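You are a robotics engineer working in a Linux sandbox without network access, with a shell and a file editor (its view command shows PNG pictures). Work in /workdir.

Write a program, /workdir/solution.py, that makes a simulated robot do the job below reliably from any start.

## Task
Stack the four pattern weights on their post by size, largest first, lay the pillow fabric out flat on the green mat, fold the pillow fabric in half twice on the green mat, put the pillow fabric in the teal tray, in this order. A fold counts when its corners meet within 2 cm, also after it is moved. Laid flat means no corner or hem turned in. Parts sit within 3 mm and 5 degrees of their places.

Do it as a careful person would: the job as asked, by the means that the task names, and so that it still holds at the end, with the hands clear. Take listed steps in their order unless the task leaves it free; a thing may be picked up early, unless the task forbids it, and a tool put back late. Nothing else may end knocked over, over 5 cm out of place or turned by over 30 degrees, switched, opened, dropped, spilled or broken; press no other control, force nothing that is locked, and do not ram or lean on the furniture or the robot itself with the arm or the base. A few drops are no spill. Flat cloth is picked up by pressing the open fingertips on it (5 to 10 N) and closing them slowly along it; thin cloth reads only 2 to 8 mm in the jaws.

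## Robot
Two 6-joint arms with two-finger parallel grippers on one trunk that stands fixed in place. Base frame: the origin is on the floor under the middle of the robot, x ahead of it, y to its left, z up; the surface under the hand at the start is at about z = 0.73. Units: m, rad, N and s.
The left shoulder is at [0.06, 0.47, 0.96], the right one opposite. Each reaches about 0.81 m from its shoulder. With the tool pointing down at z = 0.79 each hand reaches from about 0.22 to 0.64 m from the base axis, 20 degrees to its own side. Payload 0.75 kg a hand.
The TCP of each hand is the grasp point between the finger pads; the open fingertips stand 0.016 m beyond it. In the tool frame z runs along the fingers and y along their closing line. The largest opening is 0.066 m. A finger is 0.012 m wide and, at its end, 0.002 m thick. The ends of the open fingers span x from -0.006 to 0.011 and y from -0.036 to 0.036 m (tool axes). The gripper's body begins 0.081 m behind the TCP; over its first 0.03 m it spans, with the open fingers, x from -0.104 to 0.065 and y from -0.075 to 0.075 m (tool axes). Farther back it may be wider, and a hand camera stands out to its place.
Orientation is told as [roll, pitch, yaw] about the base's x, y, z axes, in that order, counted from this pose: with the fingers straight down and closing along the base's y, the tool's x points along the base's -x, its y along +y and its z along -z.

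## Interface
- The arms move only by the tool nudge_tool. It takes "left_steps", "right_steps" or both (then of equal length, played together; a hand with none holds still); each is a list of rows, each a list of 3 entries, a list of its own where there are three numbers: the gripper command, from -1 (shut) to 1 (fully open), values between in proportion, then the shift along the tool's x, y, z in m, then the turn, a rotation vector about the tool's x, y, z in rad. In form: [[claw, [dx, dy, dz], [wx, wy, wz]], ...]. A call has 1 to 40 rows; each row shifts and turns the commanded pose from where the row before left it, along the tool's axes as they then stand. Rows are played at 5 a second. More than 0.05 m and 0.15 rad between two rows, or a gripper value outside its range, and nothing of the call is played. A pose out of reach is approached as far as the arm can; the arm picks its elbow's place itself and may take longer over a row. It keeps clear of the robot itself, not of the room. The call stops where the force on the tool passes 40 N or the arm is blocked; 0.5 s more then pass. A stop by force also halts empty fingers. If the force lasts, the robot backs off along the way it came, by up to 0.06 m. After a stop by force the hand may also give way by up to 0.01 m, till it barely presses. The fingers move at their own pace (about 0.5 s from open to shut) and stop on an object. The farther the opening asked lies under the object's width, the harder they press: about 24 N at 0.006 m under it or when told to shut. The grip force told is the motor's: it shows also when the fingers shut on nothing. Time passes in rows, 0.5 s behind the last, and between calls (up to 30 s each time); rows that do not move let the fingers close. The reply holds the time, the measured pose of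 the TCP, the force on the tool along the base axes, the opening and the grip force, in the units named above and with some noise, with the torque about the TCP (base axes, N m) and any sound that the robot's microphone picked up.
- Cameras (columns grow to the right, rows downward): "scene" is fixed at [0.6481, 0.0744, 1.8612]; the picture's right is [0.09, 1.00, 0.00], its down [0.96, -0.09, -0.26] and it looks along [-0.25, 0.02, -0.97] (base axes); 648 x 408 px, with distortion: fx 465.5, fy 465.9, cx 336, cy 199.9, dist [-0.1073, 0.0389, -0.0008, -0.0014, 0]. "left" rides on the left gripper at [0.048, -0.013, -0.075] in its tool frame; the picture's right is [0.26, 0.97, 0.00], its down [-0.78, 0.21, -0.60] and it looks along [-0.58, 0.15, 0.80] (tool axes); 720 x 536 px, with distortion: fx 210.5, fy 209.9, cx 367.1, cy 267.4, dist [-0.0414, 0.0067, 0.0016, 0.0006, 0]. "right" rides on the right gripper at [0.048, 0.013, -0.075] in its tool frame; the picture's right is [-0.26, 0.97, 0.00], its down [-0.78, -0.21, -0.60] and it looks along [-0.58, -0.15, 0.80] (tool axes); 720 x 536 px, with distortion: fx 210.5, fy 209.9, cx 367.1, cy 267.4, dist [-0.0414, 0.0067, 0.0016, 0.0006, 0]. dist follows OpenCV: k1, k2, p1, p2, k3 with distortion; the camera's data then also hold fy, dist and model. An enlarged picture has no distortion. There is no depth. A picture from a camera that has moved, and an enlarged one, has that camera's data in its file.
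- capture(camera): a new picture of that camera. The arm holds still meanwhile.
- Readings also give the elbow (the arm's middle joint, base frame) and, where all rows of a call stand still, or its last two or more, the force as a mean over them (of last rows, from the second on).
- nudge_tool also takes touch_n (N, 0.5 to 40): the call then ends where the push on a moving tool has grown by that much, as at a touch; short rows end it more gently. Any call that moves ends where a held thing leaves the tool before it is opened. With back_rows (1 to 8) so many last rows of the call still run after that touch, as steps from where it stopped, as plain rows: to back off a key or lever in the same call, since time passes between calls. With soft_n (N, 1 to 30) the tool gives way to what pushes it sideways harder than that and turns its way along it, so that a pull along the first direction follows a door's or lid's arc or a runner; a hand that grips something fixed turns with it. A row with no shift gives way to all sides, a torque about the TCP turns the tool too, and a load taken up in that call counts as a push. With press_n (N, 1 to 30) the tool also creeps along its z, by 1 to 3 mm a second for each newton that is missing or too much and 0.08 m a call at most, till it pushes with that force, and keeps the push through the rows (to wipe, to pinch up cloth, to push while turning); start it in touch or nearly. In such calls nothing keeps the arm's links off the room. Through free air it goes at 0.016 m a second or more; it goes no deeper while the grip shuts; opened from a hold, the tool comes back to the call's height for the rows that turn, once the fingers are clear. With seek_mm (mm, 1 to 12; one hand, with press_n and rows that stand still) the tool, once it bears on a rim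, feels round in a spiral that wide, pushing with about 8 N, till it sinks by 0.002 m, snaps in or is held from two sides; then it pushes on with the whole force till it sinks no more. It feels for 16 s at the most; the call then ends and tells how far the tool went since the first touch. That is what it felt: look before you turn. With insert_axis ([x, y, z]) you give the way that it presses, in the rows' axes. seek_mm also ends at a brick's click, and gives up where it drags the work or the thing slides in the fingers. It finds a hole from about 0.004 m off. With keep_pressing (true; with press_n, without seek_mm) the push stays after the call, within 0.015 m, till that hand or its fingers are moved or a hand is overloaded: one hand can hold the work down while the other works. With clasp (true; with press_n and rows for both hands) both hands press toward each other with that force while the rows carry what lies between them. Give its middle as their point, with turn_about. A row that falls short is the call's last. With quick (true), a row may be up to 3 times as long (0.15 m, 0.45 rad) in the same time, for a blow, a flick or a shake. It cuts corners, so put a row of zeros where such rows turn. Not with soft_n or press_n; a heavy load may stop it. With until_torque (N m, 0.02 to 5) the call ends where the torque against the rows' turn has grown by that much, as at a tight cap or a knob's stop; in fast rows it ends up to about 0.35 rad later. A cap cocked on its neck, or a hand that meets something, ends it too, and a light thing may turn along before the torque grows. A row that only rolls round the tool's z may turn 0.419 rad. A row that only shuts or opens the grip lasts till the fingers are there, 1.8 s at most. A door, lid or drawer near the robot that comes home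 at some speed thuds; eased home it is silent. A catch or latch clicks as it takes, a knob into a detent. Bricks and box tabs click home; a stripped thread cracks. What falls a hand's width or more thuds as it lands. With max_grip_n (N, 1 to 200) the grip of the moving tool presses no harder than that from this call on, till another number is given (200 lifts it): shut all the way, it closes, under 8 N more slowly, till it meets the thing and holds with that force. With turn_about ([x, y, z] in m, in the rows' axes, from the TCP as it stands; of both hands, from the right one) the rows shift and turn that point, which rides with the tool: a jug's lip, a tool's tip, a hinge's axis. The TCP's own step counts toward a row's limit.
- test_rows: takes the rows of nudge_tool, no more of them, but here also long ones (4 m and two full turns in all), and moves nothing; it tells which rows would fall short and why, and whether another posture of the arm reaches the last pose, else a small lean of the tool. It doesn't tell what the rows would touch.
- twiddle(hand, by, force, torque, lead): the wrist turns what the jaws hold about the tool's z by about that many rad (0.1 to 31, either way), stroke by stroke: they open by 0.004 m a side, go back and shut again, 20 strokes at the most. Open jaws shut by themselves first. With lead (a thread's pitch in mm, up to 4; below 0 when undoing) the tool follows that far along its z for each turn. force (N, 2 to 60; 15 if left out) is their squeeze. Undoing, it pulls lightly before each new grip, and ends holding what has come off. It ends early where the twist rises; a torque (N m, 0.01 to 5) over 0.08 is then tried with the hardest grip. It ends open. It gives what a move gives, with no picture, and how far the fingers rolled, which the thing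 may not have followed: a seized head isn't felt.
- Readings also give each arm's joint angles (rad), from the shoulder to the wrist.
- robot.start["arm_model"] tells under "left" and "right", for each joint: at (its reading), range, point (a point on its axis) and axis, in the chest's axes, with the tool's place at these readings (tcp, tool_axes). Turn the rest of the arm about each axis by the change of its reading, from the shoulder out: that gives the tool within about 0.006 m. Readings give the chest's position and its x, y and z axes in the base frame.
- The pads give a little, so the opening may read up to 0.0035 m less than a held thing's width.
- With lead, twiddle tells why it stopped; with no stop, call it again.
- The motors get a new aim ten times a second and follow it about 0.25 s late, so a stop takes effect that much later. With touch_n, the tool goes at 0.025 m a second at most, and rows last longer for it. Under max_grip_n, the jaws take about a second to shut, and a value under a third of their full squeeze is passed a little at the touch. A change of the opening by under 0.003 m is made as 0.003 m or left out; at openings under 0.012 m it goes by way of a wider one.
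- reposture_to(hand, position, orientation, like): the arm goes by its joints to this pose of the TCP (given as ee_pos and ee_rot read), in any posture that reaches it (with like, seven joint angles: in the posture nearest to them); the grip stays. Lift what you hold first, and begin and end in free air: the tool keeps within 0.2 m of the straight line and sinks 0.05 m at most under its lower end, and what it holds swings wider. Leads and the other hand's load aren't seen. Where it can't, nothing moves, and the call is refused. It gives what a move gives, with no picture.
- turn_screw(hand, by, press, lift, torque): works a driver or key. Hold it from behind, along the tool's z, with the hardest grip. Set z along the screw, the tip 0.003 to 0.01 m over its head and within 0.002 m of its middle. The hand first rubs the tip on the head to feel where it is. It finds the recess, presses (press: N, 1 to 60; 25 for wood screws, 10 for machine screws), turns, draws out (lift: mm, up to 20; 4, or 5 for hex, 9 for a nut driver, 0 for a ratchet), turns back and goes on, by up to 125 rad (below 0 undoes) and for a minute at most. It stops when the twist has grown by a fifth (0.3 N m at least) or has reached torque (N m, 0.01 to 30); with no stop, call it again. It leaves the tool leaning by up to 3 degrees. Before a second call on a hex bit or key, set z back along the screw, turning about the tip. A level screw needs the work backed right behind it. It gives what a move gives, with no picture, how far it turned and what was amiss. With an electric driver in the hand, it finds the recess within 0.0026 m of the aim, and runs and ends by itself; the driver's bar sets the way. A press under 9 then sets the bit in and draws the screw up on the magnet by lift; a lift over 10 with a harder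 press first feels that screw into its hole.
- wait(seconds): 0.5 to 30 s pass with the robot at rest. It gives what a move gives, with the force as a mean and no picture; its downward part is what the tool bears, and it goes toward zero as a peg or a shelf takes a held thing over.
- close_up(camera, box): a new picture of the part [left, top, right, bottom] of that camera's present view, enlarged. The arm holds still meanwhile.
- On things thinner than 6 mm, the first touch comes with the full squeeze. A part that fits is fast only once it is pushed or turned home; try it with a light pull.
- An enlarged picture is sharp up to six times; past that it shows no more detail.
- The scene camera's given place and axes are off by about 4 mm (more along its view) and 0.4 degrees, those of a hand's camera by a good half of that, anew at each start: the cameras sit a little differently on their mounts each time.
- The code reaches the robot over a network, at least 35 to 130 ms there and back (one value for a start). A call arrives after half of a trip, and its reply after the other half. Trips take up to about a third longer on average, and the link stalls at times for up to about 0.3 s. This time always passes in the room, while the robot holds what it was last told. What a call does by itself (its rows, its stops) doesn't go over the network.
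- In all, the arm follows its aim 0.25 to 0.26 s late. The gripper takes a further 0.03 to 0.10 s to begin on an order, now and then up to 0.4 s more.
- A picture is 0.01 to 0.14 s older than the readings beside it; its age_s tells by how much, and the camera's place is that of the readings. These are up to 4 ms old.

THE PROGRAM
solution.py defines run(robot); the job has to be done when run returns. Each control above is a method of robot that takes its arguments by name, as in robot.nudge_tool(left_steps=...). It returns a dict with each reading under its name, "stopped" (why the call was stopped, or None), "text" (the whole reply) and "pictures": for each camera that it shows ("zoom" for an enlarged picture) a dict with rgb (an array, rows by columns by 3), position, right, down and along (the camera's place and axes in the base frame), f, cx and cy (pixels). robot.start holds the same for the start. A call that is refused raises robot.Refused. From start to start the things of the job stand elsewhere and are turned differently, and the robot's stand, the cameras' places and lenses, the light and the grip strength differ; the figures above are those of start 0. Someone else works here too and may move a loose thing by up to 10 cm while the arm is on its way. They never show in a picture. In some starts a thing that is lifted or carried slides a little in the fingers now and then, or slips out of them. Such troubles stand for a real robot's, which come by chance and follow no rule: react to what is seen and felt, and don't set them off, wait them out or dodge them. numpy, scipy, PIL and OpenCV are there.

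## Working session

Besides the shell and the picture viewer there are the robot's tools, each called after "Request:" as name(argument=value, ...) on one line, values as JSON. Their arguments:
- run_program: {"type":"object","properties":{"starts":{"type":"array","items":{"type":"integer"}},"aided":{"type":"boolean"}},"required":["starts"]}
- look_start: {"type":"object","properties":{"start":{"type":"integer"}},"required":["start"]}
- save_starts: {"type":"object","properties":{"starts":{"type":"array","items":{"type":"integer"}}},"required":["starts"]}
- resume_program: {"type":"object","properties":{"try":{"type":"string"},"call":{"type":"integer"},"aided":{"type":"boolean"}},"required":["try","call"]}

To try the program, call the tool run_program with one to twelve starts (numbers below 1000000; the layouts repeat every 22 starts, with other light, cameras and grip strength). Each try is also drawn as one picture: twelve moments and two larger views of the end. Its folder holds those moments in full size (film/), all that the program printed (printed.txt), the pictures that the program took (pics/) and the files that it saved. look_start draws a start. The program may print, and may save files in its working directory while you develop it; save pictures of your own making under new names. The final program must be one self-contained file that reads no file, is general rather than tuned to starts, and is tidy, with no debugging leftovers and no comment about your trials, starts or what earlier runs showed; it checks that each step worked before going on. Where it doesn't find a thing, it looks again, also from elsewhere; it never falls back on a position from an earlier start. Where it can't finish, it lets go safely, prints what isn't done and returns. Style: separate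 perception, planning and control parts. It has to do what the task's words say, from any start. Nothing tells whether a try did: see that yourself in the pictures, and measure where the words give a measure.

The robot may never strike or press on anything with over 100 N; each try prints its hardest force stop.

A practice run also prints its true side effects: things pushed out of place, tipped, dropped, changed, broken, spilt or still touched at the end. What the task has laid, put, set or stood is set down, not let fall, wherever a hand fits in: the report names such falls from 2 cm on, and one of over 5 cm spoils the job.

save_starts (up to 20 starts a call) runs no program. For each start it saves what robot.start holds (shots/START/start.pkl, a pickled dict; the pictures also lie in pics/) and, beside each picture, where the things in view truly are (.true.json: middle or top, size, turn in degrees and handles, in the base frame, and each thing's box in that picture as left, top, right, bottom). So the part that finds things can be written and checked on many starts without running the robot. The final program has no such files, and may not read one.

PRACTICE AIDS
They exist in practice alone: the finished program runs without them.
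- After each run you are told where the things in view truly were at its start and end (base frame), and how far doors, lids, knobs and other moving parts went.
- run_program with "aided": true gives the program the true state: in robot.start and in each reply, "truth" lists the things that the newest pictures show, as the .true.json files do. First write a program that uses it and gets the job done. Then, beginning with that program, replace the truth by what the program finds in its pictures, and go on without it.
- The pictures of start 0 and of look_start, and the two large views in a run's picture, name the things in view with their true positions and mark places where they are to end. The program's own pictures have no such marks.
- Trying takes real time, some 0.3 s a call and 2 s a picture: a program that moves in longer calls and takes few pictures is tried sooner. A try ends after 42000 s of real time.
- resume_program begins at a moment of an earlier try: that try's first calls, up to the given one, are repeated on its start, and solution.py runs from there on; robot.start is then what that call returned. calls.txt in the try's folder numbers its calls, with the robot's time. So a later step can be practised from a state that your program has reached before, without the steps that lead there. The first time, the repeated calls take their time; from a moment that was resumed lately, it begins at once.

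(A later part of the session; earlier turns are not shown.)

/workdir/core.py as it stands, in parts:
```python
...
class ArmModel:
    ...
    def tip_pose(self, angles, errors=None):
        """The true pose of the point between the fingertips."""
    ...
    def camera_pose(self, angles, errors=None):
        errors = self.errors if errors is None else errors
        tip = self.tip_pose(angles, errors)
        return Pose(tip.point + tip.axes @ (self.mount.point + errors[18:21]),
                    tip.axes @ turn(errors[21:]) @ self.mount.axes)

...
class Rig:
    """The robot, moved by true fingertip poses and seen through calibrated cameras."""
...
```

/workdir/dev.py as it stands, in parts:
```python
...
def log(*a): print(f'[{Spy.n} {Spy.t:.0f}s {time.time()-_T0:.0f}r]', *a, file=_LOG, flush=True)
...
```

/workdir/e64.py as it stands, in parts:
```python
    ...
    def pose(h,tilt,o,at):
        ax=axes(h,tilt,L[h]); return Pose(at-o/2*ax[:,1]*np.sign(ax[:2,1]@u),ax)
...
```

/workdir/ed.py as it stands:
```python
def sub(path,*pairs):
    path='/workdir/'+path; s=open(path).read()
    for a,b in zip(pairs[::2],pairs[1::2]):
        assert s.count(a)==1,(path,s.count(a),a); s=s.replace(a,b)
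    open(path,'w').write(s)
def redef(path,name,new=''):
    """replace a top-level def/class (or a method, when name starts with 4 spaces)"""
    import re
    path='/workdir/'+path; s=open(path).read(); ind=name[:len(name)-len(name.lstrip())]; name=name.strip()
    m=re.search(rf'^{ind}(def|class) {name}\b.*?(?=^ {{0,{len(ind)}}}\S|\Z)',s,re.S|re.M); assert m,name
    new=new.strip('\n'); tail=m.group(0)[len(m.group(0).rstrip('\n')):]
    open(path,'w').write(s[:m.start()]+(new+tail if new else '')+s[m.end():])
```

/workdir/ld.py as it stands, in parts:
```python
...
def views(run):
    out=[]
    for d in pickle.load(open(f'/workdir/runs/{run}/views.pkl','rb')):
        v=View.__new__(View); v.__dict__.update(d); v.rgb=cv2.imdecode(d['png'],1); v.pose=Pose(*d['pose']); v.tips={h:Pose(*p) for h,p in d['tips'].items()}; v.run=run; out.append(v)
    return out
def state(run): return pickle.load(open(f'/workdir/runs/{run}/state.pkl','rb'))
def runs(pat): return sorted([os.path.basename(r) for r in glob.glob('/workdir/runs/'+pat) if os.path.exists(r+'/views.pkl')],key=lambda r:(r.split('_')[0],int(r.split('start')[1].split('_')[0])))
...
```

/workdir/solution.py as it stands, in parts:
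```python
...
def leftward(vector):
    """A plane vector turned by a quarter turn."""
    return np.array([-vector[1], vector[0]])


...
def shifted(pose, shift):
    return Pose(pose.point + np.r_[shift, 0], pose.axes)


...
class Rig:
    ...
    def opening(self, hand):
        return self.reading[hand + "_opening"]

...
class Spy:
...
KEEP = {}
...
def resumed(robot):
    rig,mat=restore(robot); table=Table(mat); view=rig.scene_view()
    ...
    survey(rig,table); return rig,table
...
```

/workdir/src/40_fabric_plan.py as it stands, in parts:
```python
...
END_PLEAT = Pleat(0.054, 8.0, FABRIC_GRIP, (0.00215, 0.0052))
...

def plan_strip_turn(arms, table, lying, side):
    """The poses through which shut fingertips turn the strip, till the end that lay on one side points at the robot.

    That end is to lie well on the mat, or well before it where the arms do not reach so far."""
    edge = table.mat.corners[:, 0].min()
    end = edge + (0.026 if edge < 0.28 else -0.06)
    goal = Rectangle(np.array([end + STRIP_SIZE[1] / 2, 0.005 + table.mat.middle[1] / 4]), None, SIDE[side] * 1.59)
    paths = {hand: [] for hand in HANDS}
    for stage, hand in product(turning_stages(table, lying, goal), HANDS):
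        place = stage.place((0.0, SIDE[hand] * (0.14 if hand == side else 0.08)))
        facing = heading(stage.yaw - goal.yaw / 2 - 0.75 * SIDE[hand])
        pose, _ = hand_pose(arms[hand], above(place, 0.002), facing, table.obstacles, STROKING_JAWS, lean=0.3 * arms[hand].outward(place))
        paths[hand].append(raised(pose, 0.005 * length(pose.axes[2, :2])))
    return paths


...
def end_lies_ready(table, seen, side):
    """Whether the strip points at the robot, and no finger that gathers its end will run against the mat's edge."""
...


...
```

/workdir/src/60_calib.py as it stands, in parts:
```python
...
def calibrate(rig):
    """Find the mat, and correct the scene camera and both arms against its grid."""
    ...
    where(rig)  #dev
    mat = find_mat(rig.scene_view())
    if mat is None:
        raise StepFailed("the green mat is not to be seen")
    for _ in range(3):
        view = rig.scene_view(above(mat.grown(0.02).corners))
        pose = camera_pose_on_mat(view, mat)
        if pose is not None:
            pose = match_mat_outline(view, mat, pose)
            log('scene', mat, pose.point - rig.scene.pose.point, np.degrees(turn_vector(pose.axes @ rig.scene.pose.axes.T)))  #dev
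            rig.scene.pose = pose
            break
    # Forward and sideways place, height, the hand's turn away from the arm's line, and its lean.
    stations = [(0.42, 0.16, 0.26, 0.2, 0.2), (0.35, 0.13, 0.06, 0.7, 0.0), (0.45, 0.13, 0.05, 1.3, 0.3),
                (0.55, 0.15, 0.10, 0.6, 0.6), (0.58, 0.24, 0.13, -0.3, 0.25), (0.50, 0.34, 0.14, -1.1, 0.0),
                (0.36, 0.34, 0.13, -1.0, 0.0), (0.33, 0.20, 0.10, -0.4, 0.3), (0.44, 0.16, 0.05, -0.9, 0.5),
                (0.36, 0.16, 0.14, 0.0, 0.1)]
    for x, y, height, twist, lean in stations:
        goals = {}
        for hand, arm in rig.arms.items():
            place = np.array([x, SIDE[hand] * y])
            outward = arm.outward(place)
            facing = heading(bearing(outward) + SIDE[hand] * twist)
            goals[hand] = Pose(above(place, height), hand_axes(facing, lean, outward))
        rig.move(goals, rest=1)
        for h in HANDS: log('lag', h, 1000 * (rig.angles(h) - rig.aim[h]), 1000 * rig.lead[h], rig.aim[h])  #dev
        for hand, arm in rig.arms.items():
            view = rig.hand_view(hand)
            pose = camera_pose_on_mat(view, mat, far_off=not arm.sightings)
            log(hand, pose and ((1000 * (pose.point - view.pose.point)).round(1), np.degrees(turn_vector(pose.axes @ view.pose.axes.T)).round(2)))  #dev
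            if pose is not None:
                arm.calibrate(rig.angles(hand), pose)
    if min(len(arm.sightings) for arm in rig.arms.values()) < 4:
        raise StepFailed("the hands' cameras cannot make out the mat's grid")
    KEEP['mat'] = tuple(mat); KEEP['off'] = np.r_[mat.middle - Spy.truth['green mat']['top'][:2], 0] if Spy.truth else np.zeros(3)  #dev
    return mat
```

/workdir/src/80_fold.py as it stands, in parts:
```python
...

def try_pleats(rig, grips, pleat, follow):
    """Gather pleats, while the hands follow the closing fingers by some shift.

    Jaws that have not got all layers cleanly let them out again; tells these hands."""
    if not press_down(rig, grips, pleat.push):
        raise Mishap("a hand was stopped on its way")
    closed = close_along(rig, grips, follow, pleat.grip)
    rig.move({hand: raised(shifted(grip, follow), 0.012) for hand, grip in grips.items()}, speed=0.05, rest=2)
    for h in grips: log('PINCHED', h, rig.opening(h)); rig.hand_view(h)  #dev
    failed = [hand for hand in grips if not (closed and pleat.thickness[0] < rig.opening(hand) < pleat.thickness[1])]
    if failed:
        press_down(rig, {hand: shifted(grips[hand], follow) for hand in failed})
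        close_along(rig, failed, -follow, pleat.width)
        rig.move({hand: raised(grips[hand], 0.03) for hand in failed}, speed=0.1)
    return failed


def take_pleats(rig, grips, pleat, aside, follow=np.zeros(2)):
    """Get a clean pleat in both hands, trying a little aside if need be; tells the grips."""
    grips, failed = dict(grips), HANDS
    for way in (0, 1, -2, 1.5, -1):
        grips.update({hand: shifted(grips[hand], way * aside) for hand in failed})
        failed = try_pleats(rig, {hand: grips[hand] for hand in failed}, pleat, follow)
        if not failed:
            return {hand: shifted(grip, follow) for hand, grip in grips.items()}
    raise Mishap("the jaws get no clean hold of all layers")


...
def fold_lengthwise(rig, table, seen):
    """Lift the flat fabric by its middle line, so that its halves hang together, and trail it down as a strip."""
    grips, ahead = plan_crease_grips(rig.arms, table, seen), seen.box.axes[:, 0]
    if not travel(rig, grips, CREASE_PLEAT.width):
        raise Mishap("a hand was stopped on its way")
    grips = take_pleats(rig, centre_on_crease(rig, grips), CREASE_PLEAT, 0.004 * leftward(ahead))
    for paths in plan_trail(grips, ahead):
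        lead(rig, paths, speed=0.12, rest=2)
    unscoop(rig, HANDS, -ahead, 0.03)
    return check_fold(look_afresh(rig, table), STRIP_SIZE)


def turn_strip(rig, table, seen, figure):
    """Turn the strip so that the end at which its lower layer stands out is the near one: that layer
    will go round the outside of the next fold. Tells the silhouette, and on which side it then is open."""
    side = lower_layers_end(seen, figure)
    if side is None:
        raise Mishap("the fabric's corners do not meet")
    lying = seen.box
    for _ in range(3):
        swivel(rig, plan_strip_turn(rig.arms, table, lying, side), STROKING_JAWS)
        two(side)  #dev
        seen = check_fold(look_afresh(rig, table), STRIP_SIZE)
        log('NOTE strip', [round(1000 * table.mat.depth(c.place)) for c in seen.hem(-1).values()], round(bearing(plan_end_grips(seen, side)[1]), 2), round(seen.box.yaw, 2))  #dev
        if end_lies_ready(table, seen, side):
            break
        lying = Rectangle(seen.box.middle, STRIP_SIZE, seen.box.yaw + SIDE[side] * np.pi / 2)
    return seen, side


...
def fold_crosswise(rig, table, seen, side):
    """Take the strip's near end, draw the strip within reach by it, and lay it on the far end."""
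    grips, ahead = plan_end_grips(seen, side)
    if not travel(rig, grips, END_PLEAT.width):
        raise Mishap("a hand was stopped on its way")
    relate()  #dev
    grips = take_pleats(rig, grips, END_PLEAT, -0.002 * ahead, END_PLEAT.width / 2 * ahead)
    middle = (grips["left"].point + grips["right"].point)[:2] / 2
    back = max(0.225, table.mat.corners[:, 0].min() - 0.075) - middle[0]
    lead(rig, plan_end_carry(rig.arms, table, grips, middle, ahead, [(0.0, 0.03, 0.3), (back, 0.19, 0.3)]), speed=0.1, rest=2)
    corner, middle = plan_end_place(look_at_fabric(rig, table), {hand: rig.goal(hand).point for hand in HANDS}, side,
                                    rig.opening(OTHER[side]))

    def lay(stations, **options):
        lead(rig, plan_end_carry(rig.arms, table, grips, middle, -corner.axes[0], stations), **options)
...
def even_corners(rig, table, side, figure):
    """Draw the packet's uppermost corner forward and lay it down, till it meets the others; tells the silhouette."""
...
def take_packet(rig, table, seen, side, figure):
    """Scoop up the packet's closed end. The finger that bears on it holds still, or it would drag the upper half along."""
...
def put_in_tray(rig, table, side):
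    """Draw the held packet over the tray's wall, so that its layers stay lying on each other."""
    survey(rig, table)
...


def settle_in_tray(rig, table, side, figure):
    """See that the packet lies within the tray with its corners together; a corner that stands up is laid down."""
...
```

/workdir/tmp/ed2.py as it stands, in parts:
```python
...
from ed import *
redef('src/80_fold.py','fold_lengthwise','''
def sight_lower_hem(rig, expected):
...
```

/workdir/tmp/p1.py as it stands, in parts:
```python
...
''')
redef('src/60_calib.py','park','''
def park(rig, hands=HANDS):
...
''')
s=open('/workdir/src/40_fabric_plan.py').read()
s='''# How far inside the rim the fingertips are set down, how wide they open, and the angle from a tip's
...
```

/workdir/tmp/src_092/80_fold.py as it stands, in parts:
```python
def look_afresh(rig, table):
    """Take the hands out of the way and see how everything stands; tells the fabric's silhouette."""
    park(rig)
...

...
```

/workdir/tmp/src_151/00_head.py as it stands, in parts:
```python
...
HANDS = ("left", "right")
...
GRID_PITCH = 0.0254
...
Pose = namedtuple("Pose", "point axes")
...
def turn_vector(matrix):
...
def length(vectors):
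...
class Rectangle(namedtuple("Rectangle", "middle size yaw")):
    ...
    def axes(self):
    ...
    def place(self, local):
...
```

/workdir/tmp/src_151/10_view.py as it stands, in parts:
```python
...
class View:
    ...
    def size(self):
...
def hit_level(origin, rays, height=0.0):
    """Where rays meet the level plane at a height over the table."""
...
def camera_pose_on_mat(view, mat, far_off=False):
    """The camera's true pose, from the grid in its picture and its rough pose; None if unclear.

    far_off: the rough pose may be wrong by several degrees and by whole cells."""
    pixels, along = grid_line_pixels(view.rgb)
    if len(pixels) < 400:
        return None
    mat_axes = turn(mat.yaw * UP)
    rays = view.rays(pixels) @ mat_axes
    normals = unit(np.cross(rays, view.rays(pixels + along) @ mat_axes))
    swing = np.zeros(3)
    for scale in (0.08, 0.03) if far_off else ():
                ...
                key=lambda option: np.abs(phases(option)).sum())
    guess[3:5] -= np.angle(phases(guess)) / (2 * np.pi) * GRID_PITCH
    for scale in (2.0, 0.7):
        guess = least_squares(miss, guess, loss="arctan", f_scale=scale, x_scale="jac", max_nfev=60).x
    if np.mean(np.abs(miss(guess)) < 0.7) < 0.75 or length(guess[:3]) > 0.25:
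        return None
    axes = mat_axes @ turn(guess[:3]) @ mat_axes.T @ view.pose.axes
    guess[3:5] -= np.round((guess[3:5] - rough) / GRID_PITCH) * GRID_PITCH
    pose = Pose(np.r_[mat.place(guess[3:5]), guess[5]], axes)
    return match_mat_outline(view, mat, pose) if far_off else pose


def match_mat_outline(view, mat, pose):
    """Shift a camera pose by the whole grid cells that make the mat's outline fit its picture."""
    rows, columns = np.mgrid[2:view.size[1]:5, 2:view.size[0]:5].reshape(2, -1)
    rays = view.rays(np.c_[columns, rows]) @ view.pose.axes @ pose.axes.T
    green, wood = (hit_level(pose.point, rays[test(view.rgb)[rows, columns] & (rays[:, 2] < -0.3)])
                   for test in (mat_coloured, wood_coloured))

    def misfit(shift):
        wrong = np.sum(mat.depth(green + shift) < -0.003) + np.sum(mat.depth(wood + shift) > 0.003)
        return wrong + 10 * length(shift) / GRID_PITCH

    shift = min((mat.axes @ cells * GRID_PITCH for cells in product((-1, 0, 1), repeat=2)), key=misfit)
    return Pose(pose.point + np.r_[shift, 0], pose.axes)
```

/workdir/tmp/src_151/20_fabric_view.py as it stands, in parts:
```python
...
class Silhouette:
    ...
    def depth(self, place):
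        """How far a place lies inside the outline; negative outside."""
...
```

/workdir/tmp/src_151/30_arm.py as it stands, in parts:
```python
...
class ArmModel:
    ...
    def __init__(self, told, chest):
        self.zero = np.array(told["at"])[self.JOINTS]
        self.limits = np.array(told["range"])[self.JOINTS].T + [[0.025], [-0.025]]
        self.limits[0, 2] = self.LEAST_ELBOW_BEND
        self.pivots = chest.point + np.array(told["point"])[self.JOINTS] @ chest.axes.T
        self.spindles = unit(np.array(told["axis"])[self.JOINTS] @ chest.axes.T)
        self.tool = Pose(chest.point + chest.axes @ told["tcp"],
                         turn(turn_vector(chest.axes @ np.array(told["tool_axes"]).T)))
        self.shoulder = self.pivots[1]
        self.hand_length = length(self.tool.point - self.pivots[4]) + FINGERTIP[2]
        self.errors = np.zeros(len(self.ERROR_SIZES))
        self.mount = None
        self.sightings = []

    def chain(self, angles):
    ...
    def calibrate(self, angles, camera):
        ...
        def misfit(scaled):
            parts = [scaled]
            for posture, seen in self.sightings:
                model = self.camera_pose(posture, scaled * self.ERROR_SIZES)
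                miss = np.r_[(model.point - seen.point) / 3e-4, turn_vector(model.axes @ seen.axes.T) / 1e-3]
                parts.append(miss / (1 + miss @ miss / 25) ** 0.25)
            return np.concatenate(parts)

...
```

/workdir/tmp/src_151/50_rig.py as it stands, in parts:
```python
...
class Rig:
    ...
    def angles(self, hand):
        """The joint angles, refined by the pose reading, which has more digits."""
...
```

View /workdir/tmp/a.png

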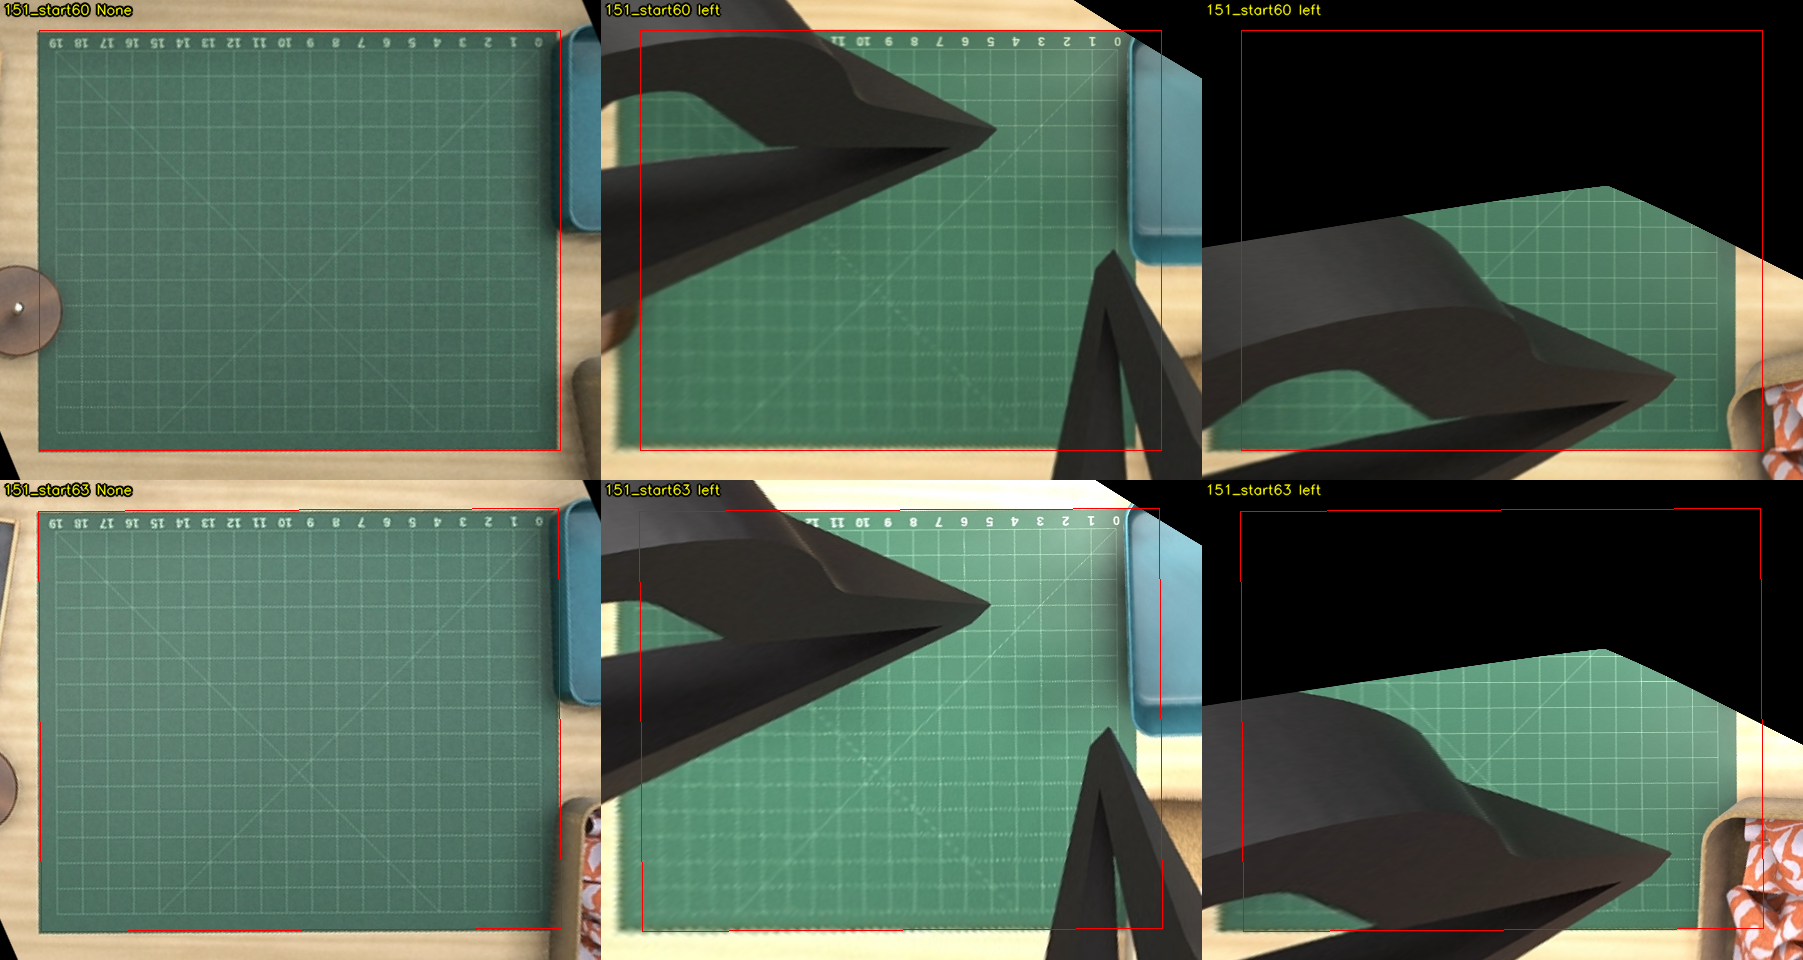

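```bash
cd /workdir && grep -E "^\[[0-9]+ [0-9]+s [0-9]+r\] (left|right) " runs/151_start63/log.txt | head -3 | cut -c1-150; grep -E "^\[[0-9]+ [0-9]+s [0-9]+r\] (left|right) None" runs/1[45]*_start*/log.txt | cut -c1-80 | head -20; grep -n "def resumed" -A22 dev.py; sed -n 56,60p src/30_arm.py; sed -n 1,60p src/10_view.py
```

```text
[7 6s 11r] left None
[8 6s 12r] right (array([ 9.2,  4.9, -1.3]), array([ 0.36, -1.25, -1.65]))
[10 9s 14r] left (array([ -1.4, -27.4,  -2.2]), array([ 1.16, -2.32, -5.61]))
runs/149_start43/log.txt:[8 7s 16r] right None
runs/150_start46/log.txt:[7 7s 10r] left None
runs/151_start60/log.txt:[7 7s 9r] left None
runs/151_start63/log.txt:[7 6s 11r] left None
runs/151_start65/log.txt:[8 7s 9r] right None
runs/151_start68/log.txt:[7 7s 9r] left None
108:def resumed(robot):
109-    rig,mat=restore(robot); table=Table(mat); view=rig.scene_view()
110-    for name,t in (('teal tray','teal tray'),('basket','remnant basket'),('weight tray','pattern weight tray')):
111-        table.see_vessel(view,name,np.array(Spy.truth[t]['centre'][:2]) if t in Spy.truth else np.array([.65,.33]),0.1)
112-    survey(rig,table); return rig,table
113-def polar(tag):
114-    f=Spy.truth['pillow fabric']; C=1000*np.array(f['own_corners']); m=C[:,:2].mean(0); r=unit(m-1000*np.array(f['centre'][:2]))
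115-    P=(C[:,:2]-m)@np.array([r,leftward(r)]).T; s=lambda v:str(v.round().astype(int).tolist()).replace(' ','')
116-    log('NOTE',tag,int(length(C[:,None]-C[None]).max()),'r'+s(P[:,0]),'t'+s(P[:,1]),'z'+s(C[:,2]-730))
117-def modes(tag):
118-    if not Spy.truth: return
119-    f=Spy.truth['pillow fabric']; C=1000*np.array(f['own_corners']); m=C[:,:2].mean(0); r=unit(m-1000*np.array(f['centre'][:2]))
120-    P=(C[:,:2]-m)@np.array([r,leftward(r)*KEEP.get('tsign',1)]).T; s=lambda v:str(v.round().astype(int).tolist()).replace(' ','')
121-    M=np.array([[1,-1,-1,1],[-1,-1,1,1],[1,-1,1,-1]])/2   # half c0c3 - c1c2, inner - outer, skew
122-    log('NOTE',tag,int(length(C[:,None]-C[None]).max()),'r'+s(M@P[:,0])+'t'+s(M@P[:,1])+'z%d'%(C[:,2].max()-730))
123-def TC3(): return 1000*np.array(Spy.truth['pillow fabric']['own_corners'])
124-def ss(v): return str(np.round(v).astype(int).tolist()).replace(' ','')
125-def pairs(): C=TC3(); return ss(C[0]-C[1])+ss(C[3]-C[2])
126-P=dict(b1=0.002,t1=0.,bl=0.002,br=0.002,inset=0.025,lean=0.5,swing=0)
127-CHOICES={}
128-def draw(rig):
129-    rng=KEEP.setdefault('rng',np.random.default_rng(int(rig.scene.focal[0]*100)+KEEP.get('seed',0)))
130-    for k,v in CHOICES.items(): P[k]=v[rng.integers(len(v))]

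    def calibrate(self, angles, camera):
        """Add one true pose of the hand's camera, and fit the errors to all poses so far."""
        self.sightings.append((angles, camera))

# ====================================================================== perception

class View:
    """A picture with the pose and the lens of its camera."""

    def __init__(self, picture, gains=1.0):
        self.rgb = np.ascontiguousarray(np.clip(np.round(np.asarray(picture["rgb"]) * gains), 0, 255), np.uint8)
        axes = np.array([picture["right"], picture["down"], picture["along"]]).T
        self.pose = Pose(np.array(picture["position"], float), turn(turn_vector(axes)))
        self.focal = np.array([picture["f"], picture.get("fy", picture["f"])], float)
        self.centre = np.array([picture["cx"], picture["cy"]], float)
        self.distortion = np.array(picture.get("dist", np.zeros(5)), float)

    @property
    def size(self):
        return np.array(self.rgb.shape[1::-1])

    def pixels(self, points):
        """Where points show in the picture; far outside it for those out of view."""
        local = (np.asarray(points) - self.pose.point) @ self.pose.axes
        x, y = np.moveaxis(np.clip(local[..., :2] / np.maximum(local[..., 2:], 1e-4), -4, 4), -1, 0)
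        k1, k2, p1, p2, k3 = self.distortion
        r = x * x + y * y
        gain = 1 + r * (k1 + r * (k2 + r * k3))
        bent = [x * gain + 2 * p1 * x * y + p2 * (r + 2 * x * x),
                y * gain + 2 * p2 * x * y + p1 * (r + 2 * y * y)]
        return self.centre + self.focal * np.stack(bent, -1)

    def rays(self, pixels):
        lens = np.array([[self.focal[0], 0, self.centre[0]], [0, self.focal[1], self.centre[1]], [0, 0, 1]])
        flat = cv2.undistortPointsIter(np.asarray(pixels, float).reshape(-1, 1, 2), lens, self.distortion,
                                       None, None, (cv2.TERM_CRITERIA_COUNT, 25, 0)).reshape(-1, 2)
        return unit(np.c_[flat, np.ones(len(flat))] @ self.pose.axes.T)

    def box_around(self, points):
        """The part of the picture that holds these points: left, top, right, bottom."""
        pixels = self.pixels(points)
        low = np.clip(np.floor(pixels.min(0)), 0, self.size - 16)
        high = np.clip(np.ceil(pixels.max(0)), low + 16, self.size)
        return [int(value) for value in (*low, *high)]

    def sample(self, points, image=None):
        """Colours (or another image's values) at a two-way array of points; zero out of view."""
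        pixels = np.float32(np.clip(self.pixels(points), -9, 9999))
        return cv2.remap(self.rgb if image is None else image, pixels[..., 0], pixels[..., 1], cv2.INTER_LINEAR)


def hit_level(origin, rays, height=0.0):
    """Where rays meet the level plane at a height over the table."""
    return origin[:2] + rays[:, :2] * ((TABLE_Z + height - origin[2]) / rays[:, 2:])


class TopView:
    """A picture redrawn as a square map of a level plane: rows run along x, columns along y."""

    def __init__(self, view, middle, reach, step, height=0.0):
        self.step = step
        self.origin = np.asarray(middle)[:2] - reach
        count = int(round(2 * reach / step)) + 1
        self.places = self.origin + step * np.moveaxis(np.mgrid[:count, :count], 0, -1)
```

```bash
cd /workdir && cat > tmp/ed1.py <<'E'
from ed import *
V='src/10_view.py'; C='src/60_calib.py'; A='src/30_arm.py'
sub(V,'''    pose = Pose(np.r_[mat.place(guess[3:5]), guess[5]], axes)
    return match_mat_outline(view, mat, pose) if far_off else pose
''','''    return Pose(np.r_[mat.place(guess[3:5]), guess[5]], axes)
''','''    """The camera's true pose, from the grid in its picture and its rough pose; None if unclear.

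    far_off: the rough pose may be wrong by several degrees and by whole cells."""''','''    """The camera's pose, true but for whole cells, from the grid in its picture and its rough pose; None if unclear.

    far_off: the rough pose may be wrong by several degrees."""''')
redef(V,'match_mat_outline','''def match_mat_outline(views, mat):
    """Shift the poses of some pictures by the whole grid cells that make the mat's outline fit them all."""
    green, wood = np.zeros((2, 0, 2))
    for view in views:
        rows, columns = np.mgrid[2:view.size[1]:5, 2:view.size[0]:5].reshape(2, -1)
        rays, colours = view.rays(np.c_[columns, rows]), view.rgb[None, rows, columns]
        green, wood = (np.r_[places, hit_level(view.pose.point, rays[test(colours)[0] & (rays[:, 2] < -0.3)])]
                       for places, test in ((green, mat_coloured), (wood, wood_coloured)))

    def misfit(shift):
        wrong = np.sum(mat.depth(green + shift) < -0.003) + np.sum(mat.depth(wood + shift) > 0.003)
        return wrong + 10 * length(shift) / GRID_PITCH

    shift = min((mat.axes @ cells * GRID_PITCH for cells in product(range(-2, 3), repeat=2)), key=misfit)
    for view in views:
        view.pose = Pose(view.pose.point + np.r_[shift, 0], view.pose.axes)
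''')
sub(A,'''    def calibrate(self, angles, camera):
        """Add one true pose of the hand's camera, and fit the errors to all poses so far."""
        self.sightings.append((angles, camera))

''','''    def calibrate(self, postures, cameras):
        """Fit the errors to the true poses of the hand's camera in some postures."""
''','for posture, seen in self.sightings:','for posture, seen in zip(postures, cameras):','        self.sightings = []\n','')
sub(C,'''            pose = match_mat_outline(view, mat, pose)
            log('scene', mat, pose.point - rig.scene.pose.point, np.degrees(turn_vector(pose.axes @ rig.scene.pose.axes.T)))  #dev
            rig.scene.pose = pose
''','''            view.pose = pose
            match_mat_outline([view], mat)
            rig.scene.pose = view.pose
''','''    for x, y, height, twist, lean in stations:
''','''    postures, views = ({hand: [] for hand in HANDS} for _ in range(2))
    for x, y, height, twist, lean in stations:
''','far_off=not arm.sightings','far_off=not views[hand]','''                arm.calibrate(rig.angles(hand), pose)
    if min(len(arm.sightings) for arm in rig.arms.values()) < 4:''','''                view.pose = pose
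                postures[hand].append(rig.angles(hand))
                views[hand].append(view)
                match_mat_outline(views[hand], mat)
                arm.calibrate(postures[hand], [view.pose for view in views[hand]])
    if min(map(len, views.values())) < 4:''')
E
python3 tmp/ed1.py; grep -n "def mat_coloured" -B22 -A12 src/10_view.py; grep -n "sightings" -r src dev.py | head; grep -n "def restore" -B14 -A12 dev.py | cut -c1-220
```

```text
89-        return self.origin + self.step * max(rims, key=len)[:, 0, ::-1]
90-
91-
92-def hue_saturation_value(rgb):
93-    """Hue in degrees; saturation and value from 0 to 1."""
94-    return cv2.split(cv2.cvtColor(cv2.GaussianBlur(np.float32(rgb) / 255, (0, 0), 1.0), cv2.COLOR_RGB2HSV))
95-
96-
97-def tint(rgb):
98-    """How far colours lie from green toward magenta: about 0 for grey, and the same in light and shade."""
99-    light = np.log(cv2.GaussianBlur(np.float32(rgb), (0, 0), 1.0) + 12)
100-    return light @ np.float32([1, -2, 1])
101-
102-
103-def colour_gains(view):
104-    """The gains that take the warm or cold cast out of a camera's pictures, judging by the green mat."""
105-    rgb = TopView(view, WORK_AREA.middle, 0.2, 0.004).rgb
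106-    green = np.float32(rgb[tint(rgb) < -0.25])
107-    warmth = np.median(np.log((green[:, 0] + 1) / (green[:, 2] + 1))) - MAT_WARMTH if len(green) > 100 else 0.0
108-    return np.exp(warmth * np.array([-0.5, 0.0, 0.5]))
109-
110-
111:def mat_coloured(rgb):
112-    hue, saturation, value = hue_saturation_value(rgb)
113-    return (hue > 100) & (hue < 175) & (saturation > 0.1) & (value > 0.14)
114-
115-
116-def wood_coloured(rgb):
117-    hue, saturation, value = hue_saturation_value(rgb)
118-    return (hue > 24) & (hue < 65) & (saturation > 0.08) & (value > 0.45)
119-
120-
121-def find_mat(view):
122-    top = TopView(view, (0.5, 0.0), 0.6, 0.002)
123-    for patch in top.patches(top.opened(top.closed(mat_coloured(top.rgb), 0.006), 0.02), 0.1):
35-_plain_init = Rig.__init__
36-def _init(self, robot): _plain_init(self, robot); Spy.rig = self
37-Rig.__init__ = _init
38-def where(rig, *hands):
39-    for h in hands or HANDS:
40-        t, g = rig.tip(h), rig.goal(h)
41-        log('  ', h, t.point, 'err', (1000 * (t.point - g.point)).round(1), np.degrees(turn_vector(t.axes @ g.axes.T)).round(1), 'F', rig.reading[h + '_wrist_force'], 'o', rig.opening(h), 'q', rig.angles(h).round(2))
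42-def fab():
43-    f = Spy.truth.get('pillow fabric')
44-    if f: log('   fabric', f['own_corners'], 'open', f['lies_open'], 'top', f['top_z'], {k: v for k, v in f.items() if k not in ('name', 'corners', 'own_corners', 'lies_open', 'top_z', 'centre')}); return np.array(f['
45-def off_truth(name, p):
46-    name = {0.058: 'large', 0.05: 'medium', 0.042: 'small', 0.034: 'tiny'}[name] + ' pattern weight' if not isinstance(name, str) else {'basket': 'remnant basket', 'weight tray': 'pattern weight tray'}.get(name, name)
47-    if name in Spy.truth and 'off' in KEEP: return 'off', (1000 * (p - KEEP['off'][:2] - Spy.truth[name]['centre'][:2])).round(1).tolist(), Spy.truth[name]['centre'][2]
48-KEEP = {}
49:def restore(robot):
50-    D = pickle.loads(zlib.decompress(base64.b64decode(STATE)))
51-    key = lambda r: np.r_[r['t'], r['left_ee_pos'], r['right_ee_pos']]
52-    d = min(D, key=lambda d: np.abs(key(pickle.loads(d['state'])['reading']) - key(robot.start)).sum()); Spy.which = D.index(d) if 0 else [x is d for x in D].index(True)
53-    log('resumed', d['name'], d['n'], key(pickle.loads(d['state'])['reading']) - key(robot.start))
54-    real = robot.start; robot.start = d['start']
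55-    for p in robot.start['pictures'].values(): p['rgb'] = np.zeros(p['rgb'], np.uint8)
56-    rig = Rig(robot); rig.__dict__.update(pickle.loads(d['state'])); rig.command = {h: Pose(*p) for h, p in rig.command.items()}
57-    for h in HANDS: rig.arms[h].errors = d['errors'][h]
58-    rig.gains = d.get('gains', rig.gains)
59-    rig.scene.pose = Pose(*d['scene']); Spy.n = d['n']; KEEP.update(d['keep'])
60-    return rig, Rectangle(*KEEP['mat'])
61-def run(robot):
```

```bash
cd /workdir && cat > tmp/ed1.py <<'E'
from ed import *
V='src/10_view.py'
sub(V,'''        rays, colours = view.rays(np.c_[columns, rows]), view.rgb[None, rows, columns]
        green, wood = (np.r_[places, hit_level(view.pose.point, rays[test(colours)[0] & (rays[:, 2] < -0.3)])]''','''        rays = view.rays(np.c_[columns, rows])
        green, wood = (np.r_[places, hit_level(view.pose.point, rays[test(view.rgb)[rows, columns] & (rays[:, 2] < -0.3)])]''')
E
python3 tmp/ed1.py; ./mk.py >/dev/null; cat > tmp/cal3.py <<'E'
import sys; sys.path.insert(0,'/workdir')
from ld import *
import core, copy
from multiprocessing import Pool
def one(r):
    S=state(r); V=[v for v in views(r) if v.n<40]; st=copy.deepcopy(S['start'])
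    for p in st['pictures'].values(): p['rgb']=np.zeros(p['rgb'],np.uint8)
    class R: start=st
    rig=Rig(R); q={h:[v for v in V if v.hand==h] for h in (None,*HANDS)}; none=[]
    core.park=lambda *a:0; rig.move=lambda *a,**k:0
    def take(h):
        v=q[h].pop(0); rig.reading=pickle.loads(S['states'][max(n for n in S['states'] if n<=v.n)])['reading']
        if h: v.pose=rig.arms[h].camera_pose(rig.angles(h))
        return v
    rig.hand_view=take; rig.scene_view=lambda a=None:take(None)
    plain=core.__dict__.setdefault('_plain',core.camera_pose_on_mat)
    def spy(v,m,far_off=False):
        p=plain(v,m,far_off)
        if p is None: none.append(v.n)
        return p
    core.camera_pose_on_mat=spy
    calibrate(rig); out=[]
    for h in HANDS:
        a=rig.arms[h]; qq=np.array([0.8,0.6,1.7,0,0.7,0]); out.append((1000*(a.tip_pose(qq).point-a.tip_pose(qq,S['errors'][h]).point)).round(1).tolist())
        out.append((1000*(a.tip_pose(qq).point-a.tip_pose(qq,0*a.errors).point)).round().astype(int).tolist())
    return r,none,out
if __name__=='__main__':
    for o in Pool(4).imap(one,sum((runs(p) for p in sys.argv[1:]),[])): print(*o)
E
python3 - <<'E'
import pickle
S=pickle.load(open('/workdir/runs/151_start60/state.pkl','rb')); print(S.keys())
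E
time python3 tmp/cal3.py '149_start43' '150_*' '151_*'
```

```text
dict_keys(['start', 'states', 'errors', 'scene', 'gains', 'keep'])multiprocessing.pool.RemoteTraceback: 
"""
Traceback (most recent call last):
  File "/workdir/tmp/cal3.py", line 22, in one
    calibrate(rig); out=[]
    ~~~~~~~~~^^^^^
  File "/workdir/core.py", line 1685, in calibrate
    where(rig)  #dev
    ^^^^^
NameError: name 'where' is not defined
"""

The above exception was the direct cause of the following exception:

Traceback (most recent call last):
  File "/workdir/tmp/cal3.py", line 28, in <module>
    for o in Pool(4).imap(one,sum((runs(p) for p in sys.argv[1:]),[])): print(*o)
             ~~~~~~~~~~~~^^^^^^^^^^^^^^^^^^^^^^^^^^^^^^^^^^^^^^^^^^^^^
NameError: name 'where' is not defined

real	0m2.509s
user	0m3.303s
sys	0m0.888s
```

```bash
cd /workdir && sed -i 's/    core.park=lambda \*a:0;/    core.where=core.log=lambda *a:0; core.KEEP={}; core.Spy=type("S",(),{"truth":None}); core.park=lambda *a:0;/' tmp/cal3.py && time python3 tmp/cal3.py '149_start43' '150_*' '151_*' 2>&1 | tail -30
```

```text
149_start43 [8] [[-0.4, -0.0, -0.0], [-8, 9, -2], [-0.5, -0.0, 0.2], [-12, 10, -1]]
150_start45 [] [[0.0, -1.0, -0.1], [0, 13, -1], [-0.0, -1.0, 0.0], [-2, 12, -1]]
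150_start46 [7] [[-0.0, 0.0, 0.1], [7, -13, -2], [0.0, 0.0, -0.1], [9, -7, -1]]
150_start47 [] [[-0.0, -0.0, -0.0], [3, -3, -1], [0.1, -0.0, 0.1], [3, -2, 0]]
150_start48 [] [[-0.1, 0.1, 0.1], [2, 10, 0], [-0.2, -0.0, 0.1], [1, 17, 2]]
150_start49 [] [[-0.0, -0.0, 0.1], [-3, 1, 1], [0.0, 0.0, 0.1], [1, -1, 0]]
150_start50 [] [[-0.0, 0.0, -0.0], [10, 4, 1], [-0.0, -0.0, 0.0], [11, 2, 2]]
150_start51 [] [[0.2, -1.0, -0.1], [-3, 11, -4], [-0.2, -0.9, 0.1], [-4, 4, -1]]
150_start52 [] [[-1.2, 0.1, 0.0], [7, 6, 2], [0.5, 0.1, 0.1], [7, 18, 0]]
150_start53 [] [[-1.5, -0.7, 0.0], [15, 9, 1], [0.0, -0.7, -0.1], [14, 9, 2]]
150_start54 [] [[-0.0, -0.0, 0.0], [1, 15, -3], [-0.2, 0.0, -0.1], [-6, 11, 0]]
150_start55 [] [[-0.0, -0.0, -0.0], [-6, 7, -2], [-0.0, -0.0, 0.0], [-11, 22, -1]]
150_start56 [] [[0.0, -1.1, -0.1], [0, 8, -1], [-0.0, -1.0, 0.1], [0, 6, 0]]
151_start57 [] [[-0.0, -5.0, -0.0], [4, -9, 4], [0.0, -5.0, -0.0], [8, 1, -3]]
151_start58 [] [[0.0, -0.0, -0.0], [-5, 2, 0], [-0.0, -0.0, 0.1], [-7, 2, 1]]
151_start59 [] [[-0.1, 0.1, 0.2], [1, -8, -1], [0.0, 0.0, 0.0], [1, -2, 0]]
151_start60 [7] [[0.0, 25.4, 0.1], [-10, -17, 0], [0.0, 0.0, 0.0], [-5, -8, -1]]
151_start61 [] [[0.0, -0.0, -0.0], [4, -11, -1], [-0.0, 0.0, -0.1], [3, -5, -1]]
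151_start62 [] [[-0.3, -1.0, -0.0], [1, 6, -1], [1.4, -1.0, -0.0], [3, 6, -2]]
151_start63 [7] [[0.9, 27.1, 0.1], [7, -3, -1], [-0.7, 1.6, 0.1], [6, 6, 0]]
151_start64 [] [[-0.0, 0.0, -0.1], [-9, 11, 1], [-0.0, -0.0, 0.1], [-8, 9, -2]]
151_start65 [8] [[0.0, -0.0, -0.2], [9, 6, -3], [0.0, 0.0, -0.1], [3, 7, -1]]
151_start66 [] [[-0.0, -0.0, -0.0], [-5, -4, -1], [0.0, -0.0, 0.0], [-7, 6, 0]]
151_start67 [] [[1.0, 0.0, 0.1], [16, 2, 0], [1.0, -0.0, 0.1], [15, 2, -1]]
151_start68 [7] [[0.1, 1.2, -0.0], [-1, 2, -3], [-1.3, 1.1, -0.1], [0, 8, -1]]
real	1m27.779s
user	2m45.407s
sys	0m3.130s
```

```bash
cd /workdir && cat > tmp/ed1.py <<'E'
from ed import *
import re
P='src/40_fabric_plan.py'; F='src/80_fold.py'
def old(path,name):
    s=open(path.replace('src/','tmp/src_151/')).read(); return re.search(r'^def '+name+r'\(.*?(?=\n\n\n)',s,re.S|re.M)[0]+'\n'
redef(P,'plan_strip_turn',old(P,'plan_strip_turn')); redef(F,'turn_strip',old(F,'turn_strip'))
s=open(P).read(); s=re.sub(r'def end_lies_ready.*?\n\n\n','',s,flags=re.S); open(P,'w').write(s)
E
python3 tmp/ed1.py; diff -r src tmp/src_151 | grep -c . ; H=1 python3 tmp/hv.py 151 5 57:154-156,163,164,171,172,179,180 62:166-168,177,178 59:600-602,609,610 150:49:210,211,220,221 46:157,167
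```

```text
106
```

View /workdir/tmp/a.png

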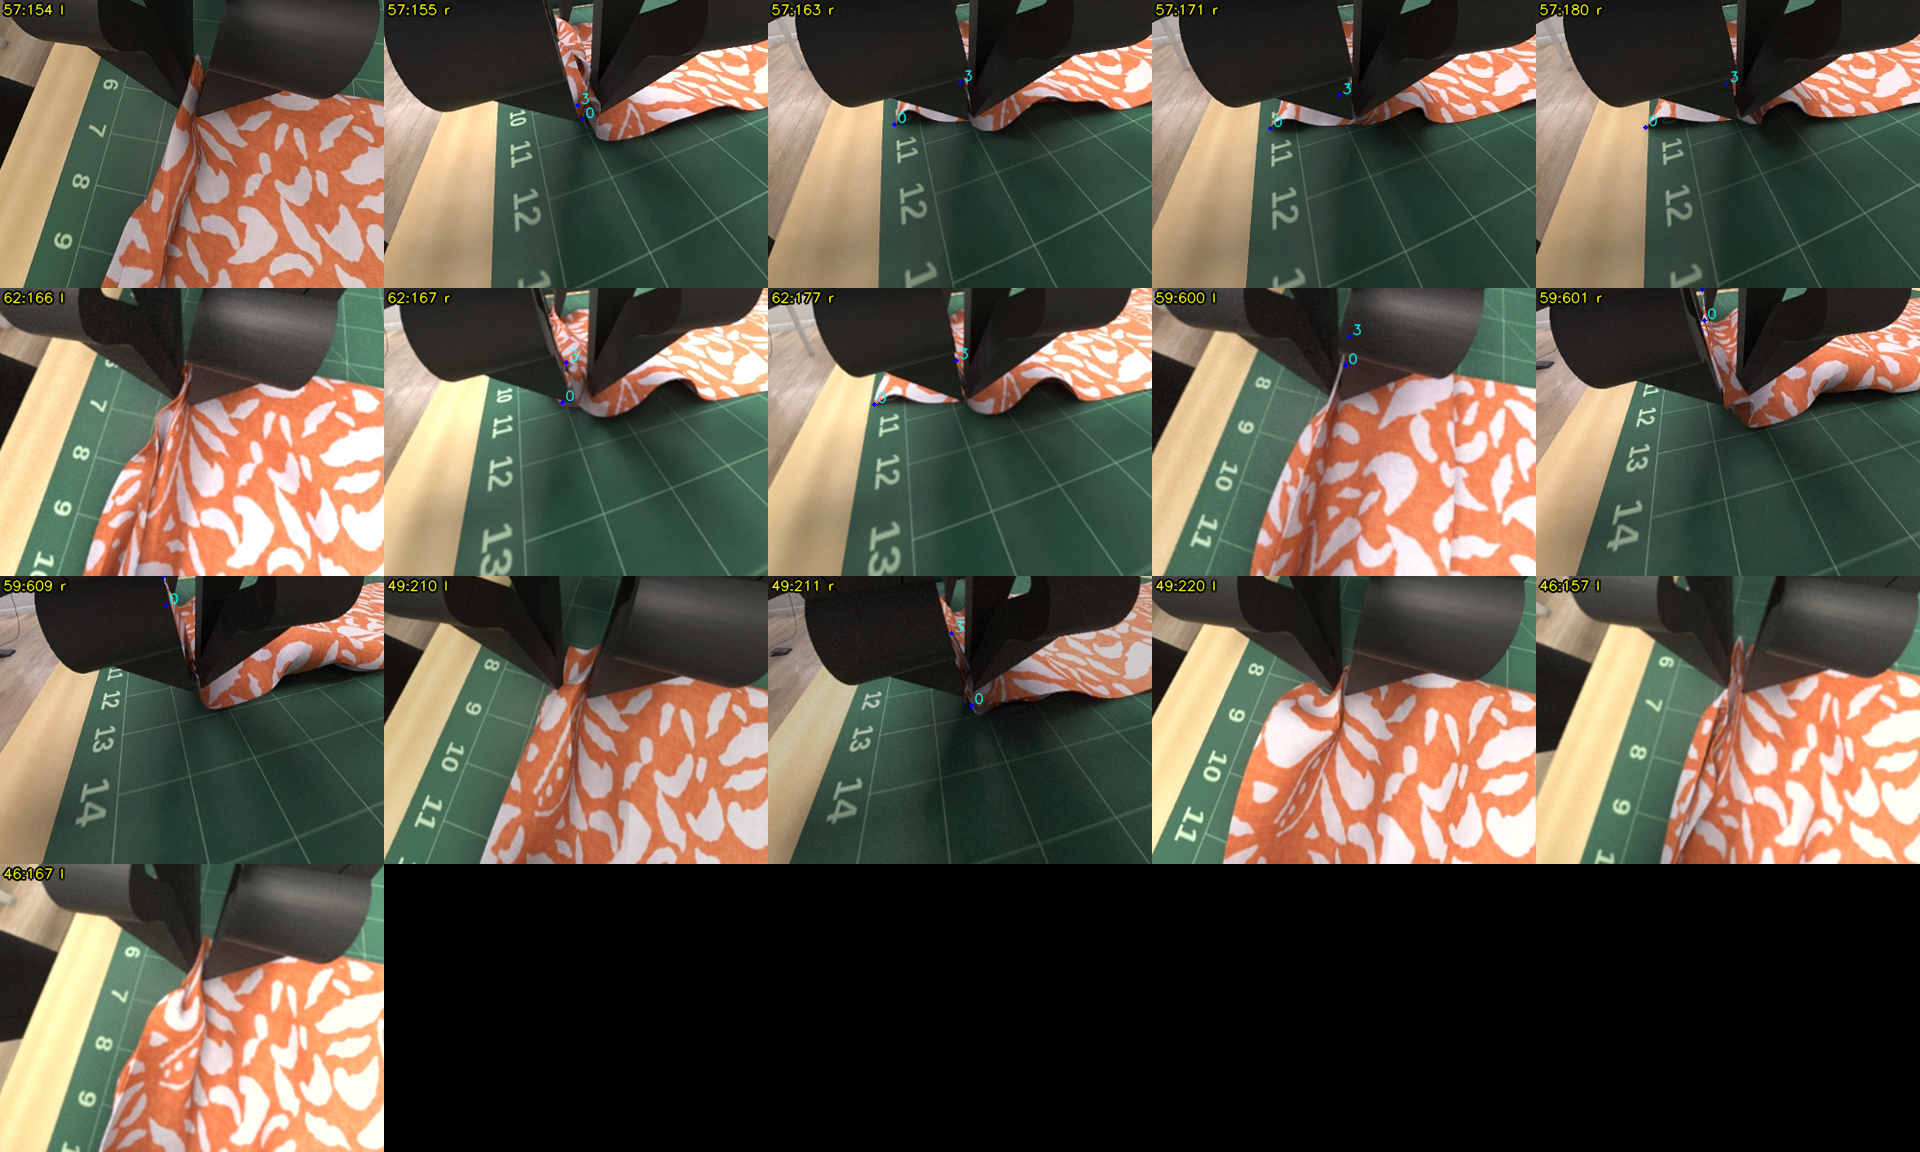

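```bash
cd /workdir && cat > tmp/ed1.py <<'E'
from ed import *
P='src/40_fabric_plan.py'; F='src/80_fold.py'
sub(F,'''def try_pleats(rig, grips, pleat, follow):
    """Gather pleats, while the hands follow the closing fingers by some shift.

    Jaws that have not got all layers cleanly let them out again; tells these hands."""''','''def try_pleats(rig, grips, pleat, follow, loose=None):
    """Gather pleats, while the hands follow the closing fingers by some shift.

    Jaws that have not got all layers cleanly let them out again; tells these hands. One may be named that holds
    loose corners: its pleat may be bunched, as they would not be caught so well a second time."""''',
'''    failed = [hand for hand in grips if not (closed and pleat.thickness[0] < rig.opening(hand) < pleat.thickness[1])]
''','''    thinnest, thickest = pleat.thickness
    failed = [hand for hand in grips if not (closed and thinnest < rig.opening(hand) and (rig.opening(hand) < thickest or hand == loose))]
''','''def take_pleats(rig, grips, pleat, aside, follow=np.zeros(2)):
    """Get a clean pleat in both hands, trying a little aside if need be; tells the grips."""
    grips, failed = dict(grips), HANDS
    for way in (0, 1, -2, 1.5, -1):
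        grips.update({hand: shifted(grips[hand], way * aside) for hand in failed})
        failed = try_pleats(rig, {hand: grips[hand] for hand in failed}, pleat, follow)
''','''def take_pleats(rig, grips, pleat, steps, follow=np.zeros(2), loose=None):
    """Get a clean pleat in both hands, going aside by some steps if need be; tells the grips."""
    grips, failed = dict(grips), HANDS
    for step in (np.zeros(2), *steps):
        grips.update({hand: shifted(grips[hand], step) for hand in failed})
        failed = try_pleats(rig, {hand: grips[hand] for hand in failed}, pleat, follow, loose)
''','CREASE_PLEAT, 0.004 * leftward(ahead))','CREASE_PLEAT, np.outer((0.004, -0.008, 0.006, -0.004), leftward(ahead)))',
'END_PLEAT, -0.002 * ahead, END_PLEAT.width / 2 * ahead)','END_PLEAT, np.outer((-0.005, -0.004, 0.006), ahead), END_PLEAT.width / 2 * ahead, side)')
E
python3 tmp/ed1.py; cat > e74.py <<'E'
def s1(rig,table,seen): seen,KEEP['side']=turn_strip(rig,table,seen,FIG); return seen
def s5(rig,table,seen): take_packet(rig,table,seen,KEEP['side'],FIG); put_in_tray(rig,table,KEEP['side'])
STAGES=[fold_lengthwise,s1,lambda r,t,s:fold_crosswise(r,t,s,KEEP['side']),turn_packet,lambda r,t,s:even_corners(r,t,KEEP['side'],FIG),s5,lambda r,t,s:settle_in_tray(r,t,KEEP['side'],FIG)]
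def main(robot):
    rig,table=resumed(robot); P.update(V.get('P',{})); log('NOTE',str(V).replace("'",'').replace(' ','')); seen=look_afresh(rig,table); KEEP.update({'side':'right',**V.get('keep',{})})
    for k in range(V.get('from',0),V.get('to',7)):
        seen=STAGES[k](rig,table,seen); log('NOTE at',Spy.n)
E
./v.sh e38.py "dict(limit=520,weights=1)" && python3 tmp/undef.py solution.py
```

```text
unused local waves in phases
unused local run in find_rim
unused local across in hem_corners
unused local run in __init__
unused local local in hanging_tip
unused local lowest in overreach
unused local share in plan_leg
unused local ahead in plan_tray_entry
unused local floor in plan_heap_grip
unused local pull in plan_stretch
unused local point in plan_end_carry
unused local chest in __init__
unused local again in press_down
unused local view in seek_weight
unused local ahead in hold_out
unused local across in hold_out
unused local closed in try_pleats
unused local thinnest in try_pleats
unused local thickest in try_pleats
unused local step in take_pleats
undefined STATE in restore
unused local real in restore
unused local D in gaps
undefined FIRST_FOLD in swing_test
unused local j in halves
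unused local C in shot
unused local Q in main
unused globals ['halves', 'mark', 'md', 'modes', 'moved', 'polar', 'real_run', 'resumed', 'run', 'swing_test', 'top_error', 'true_obstacles', 'variant']
unused methods []
```

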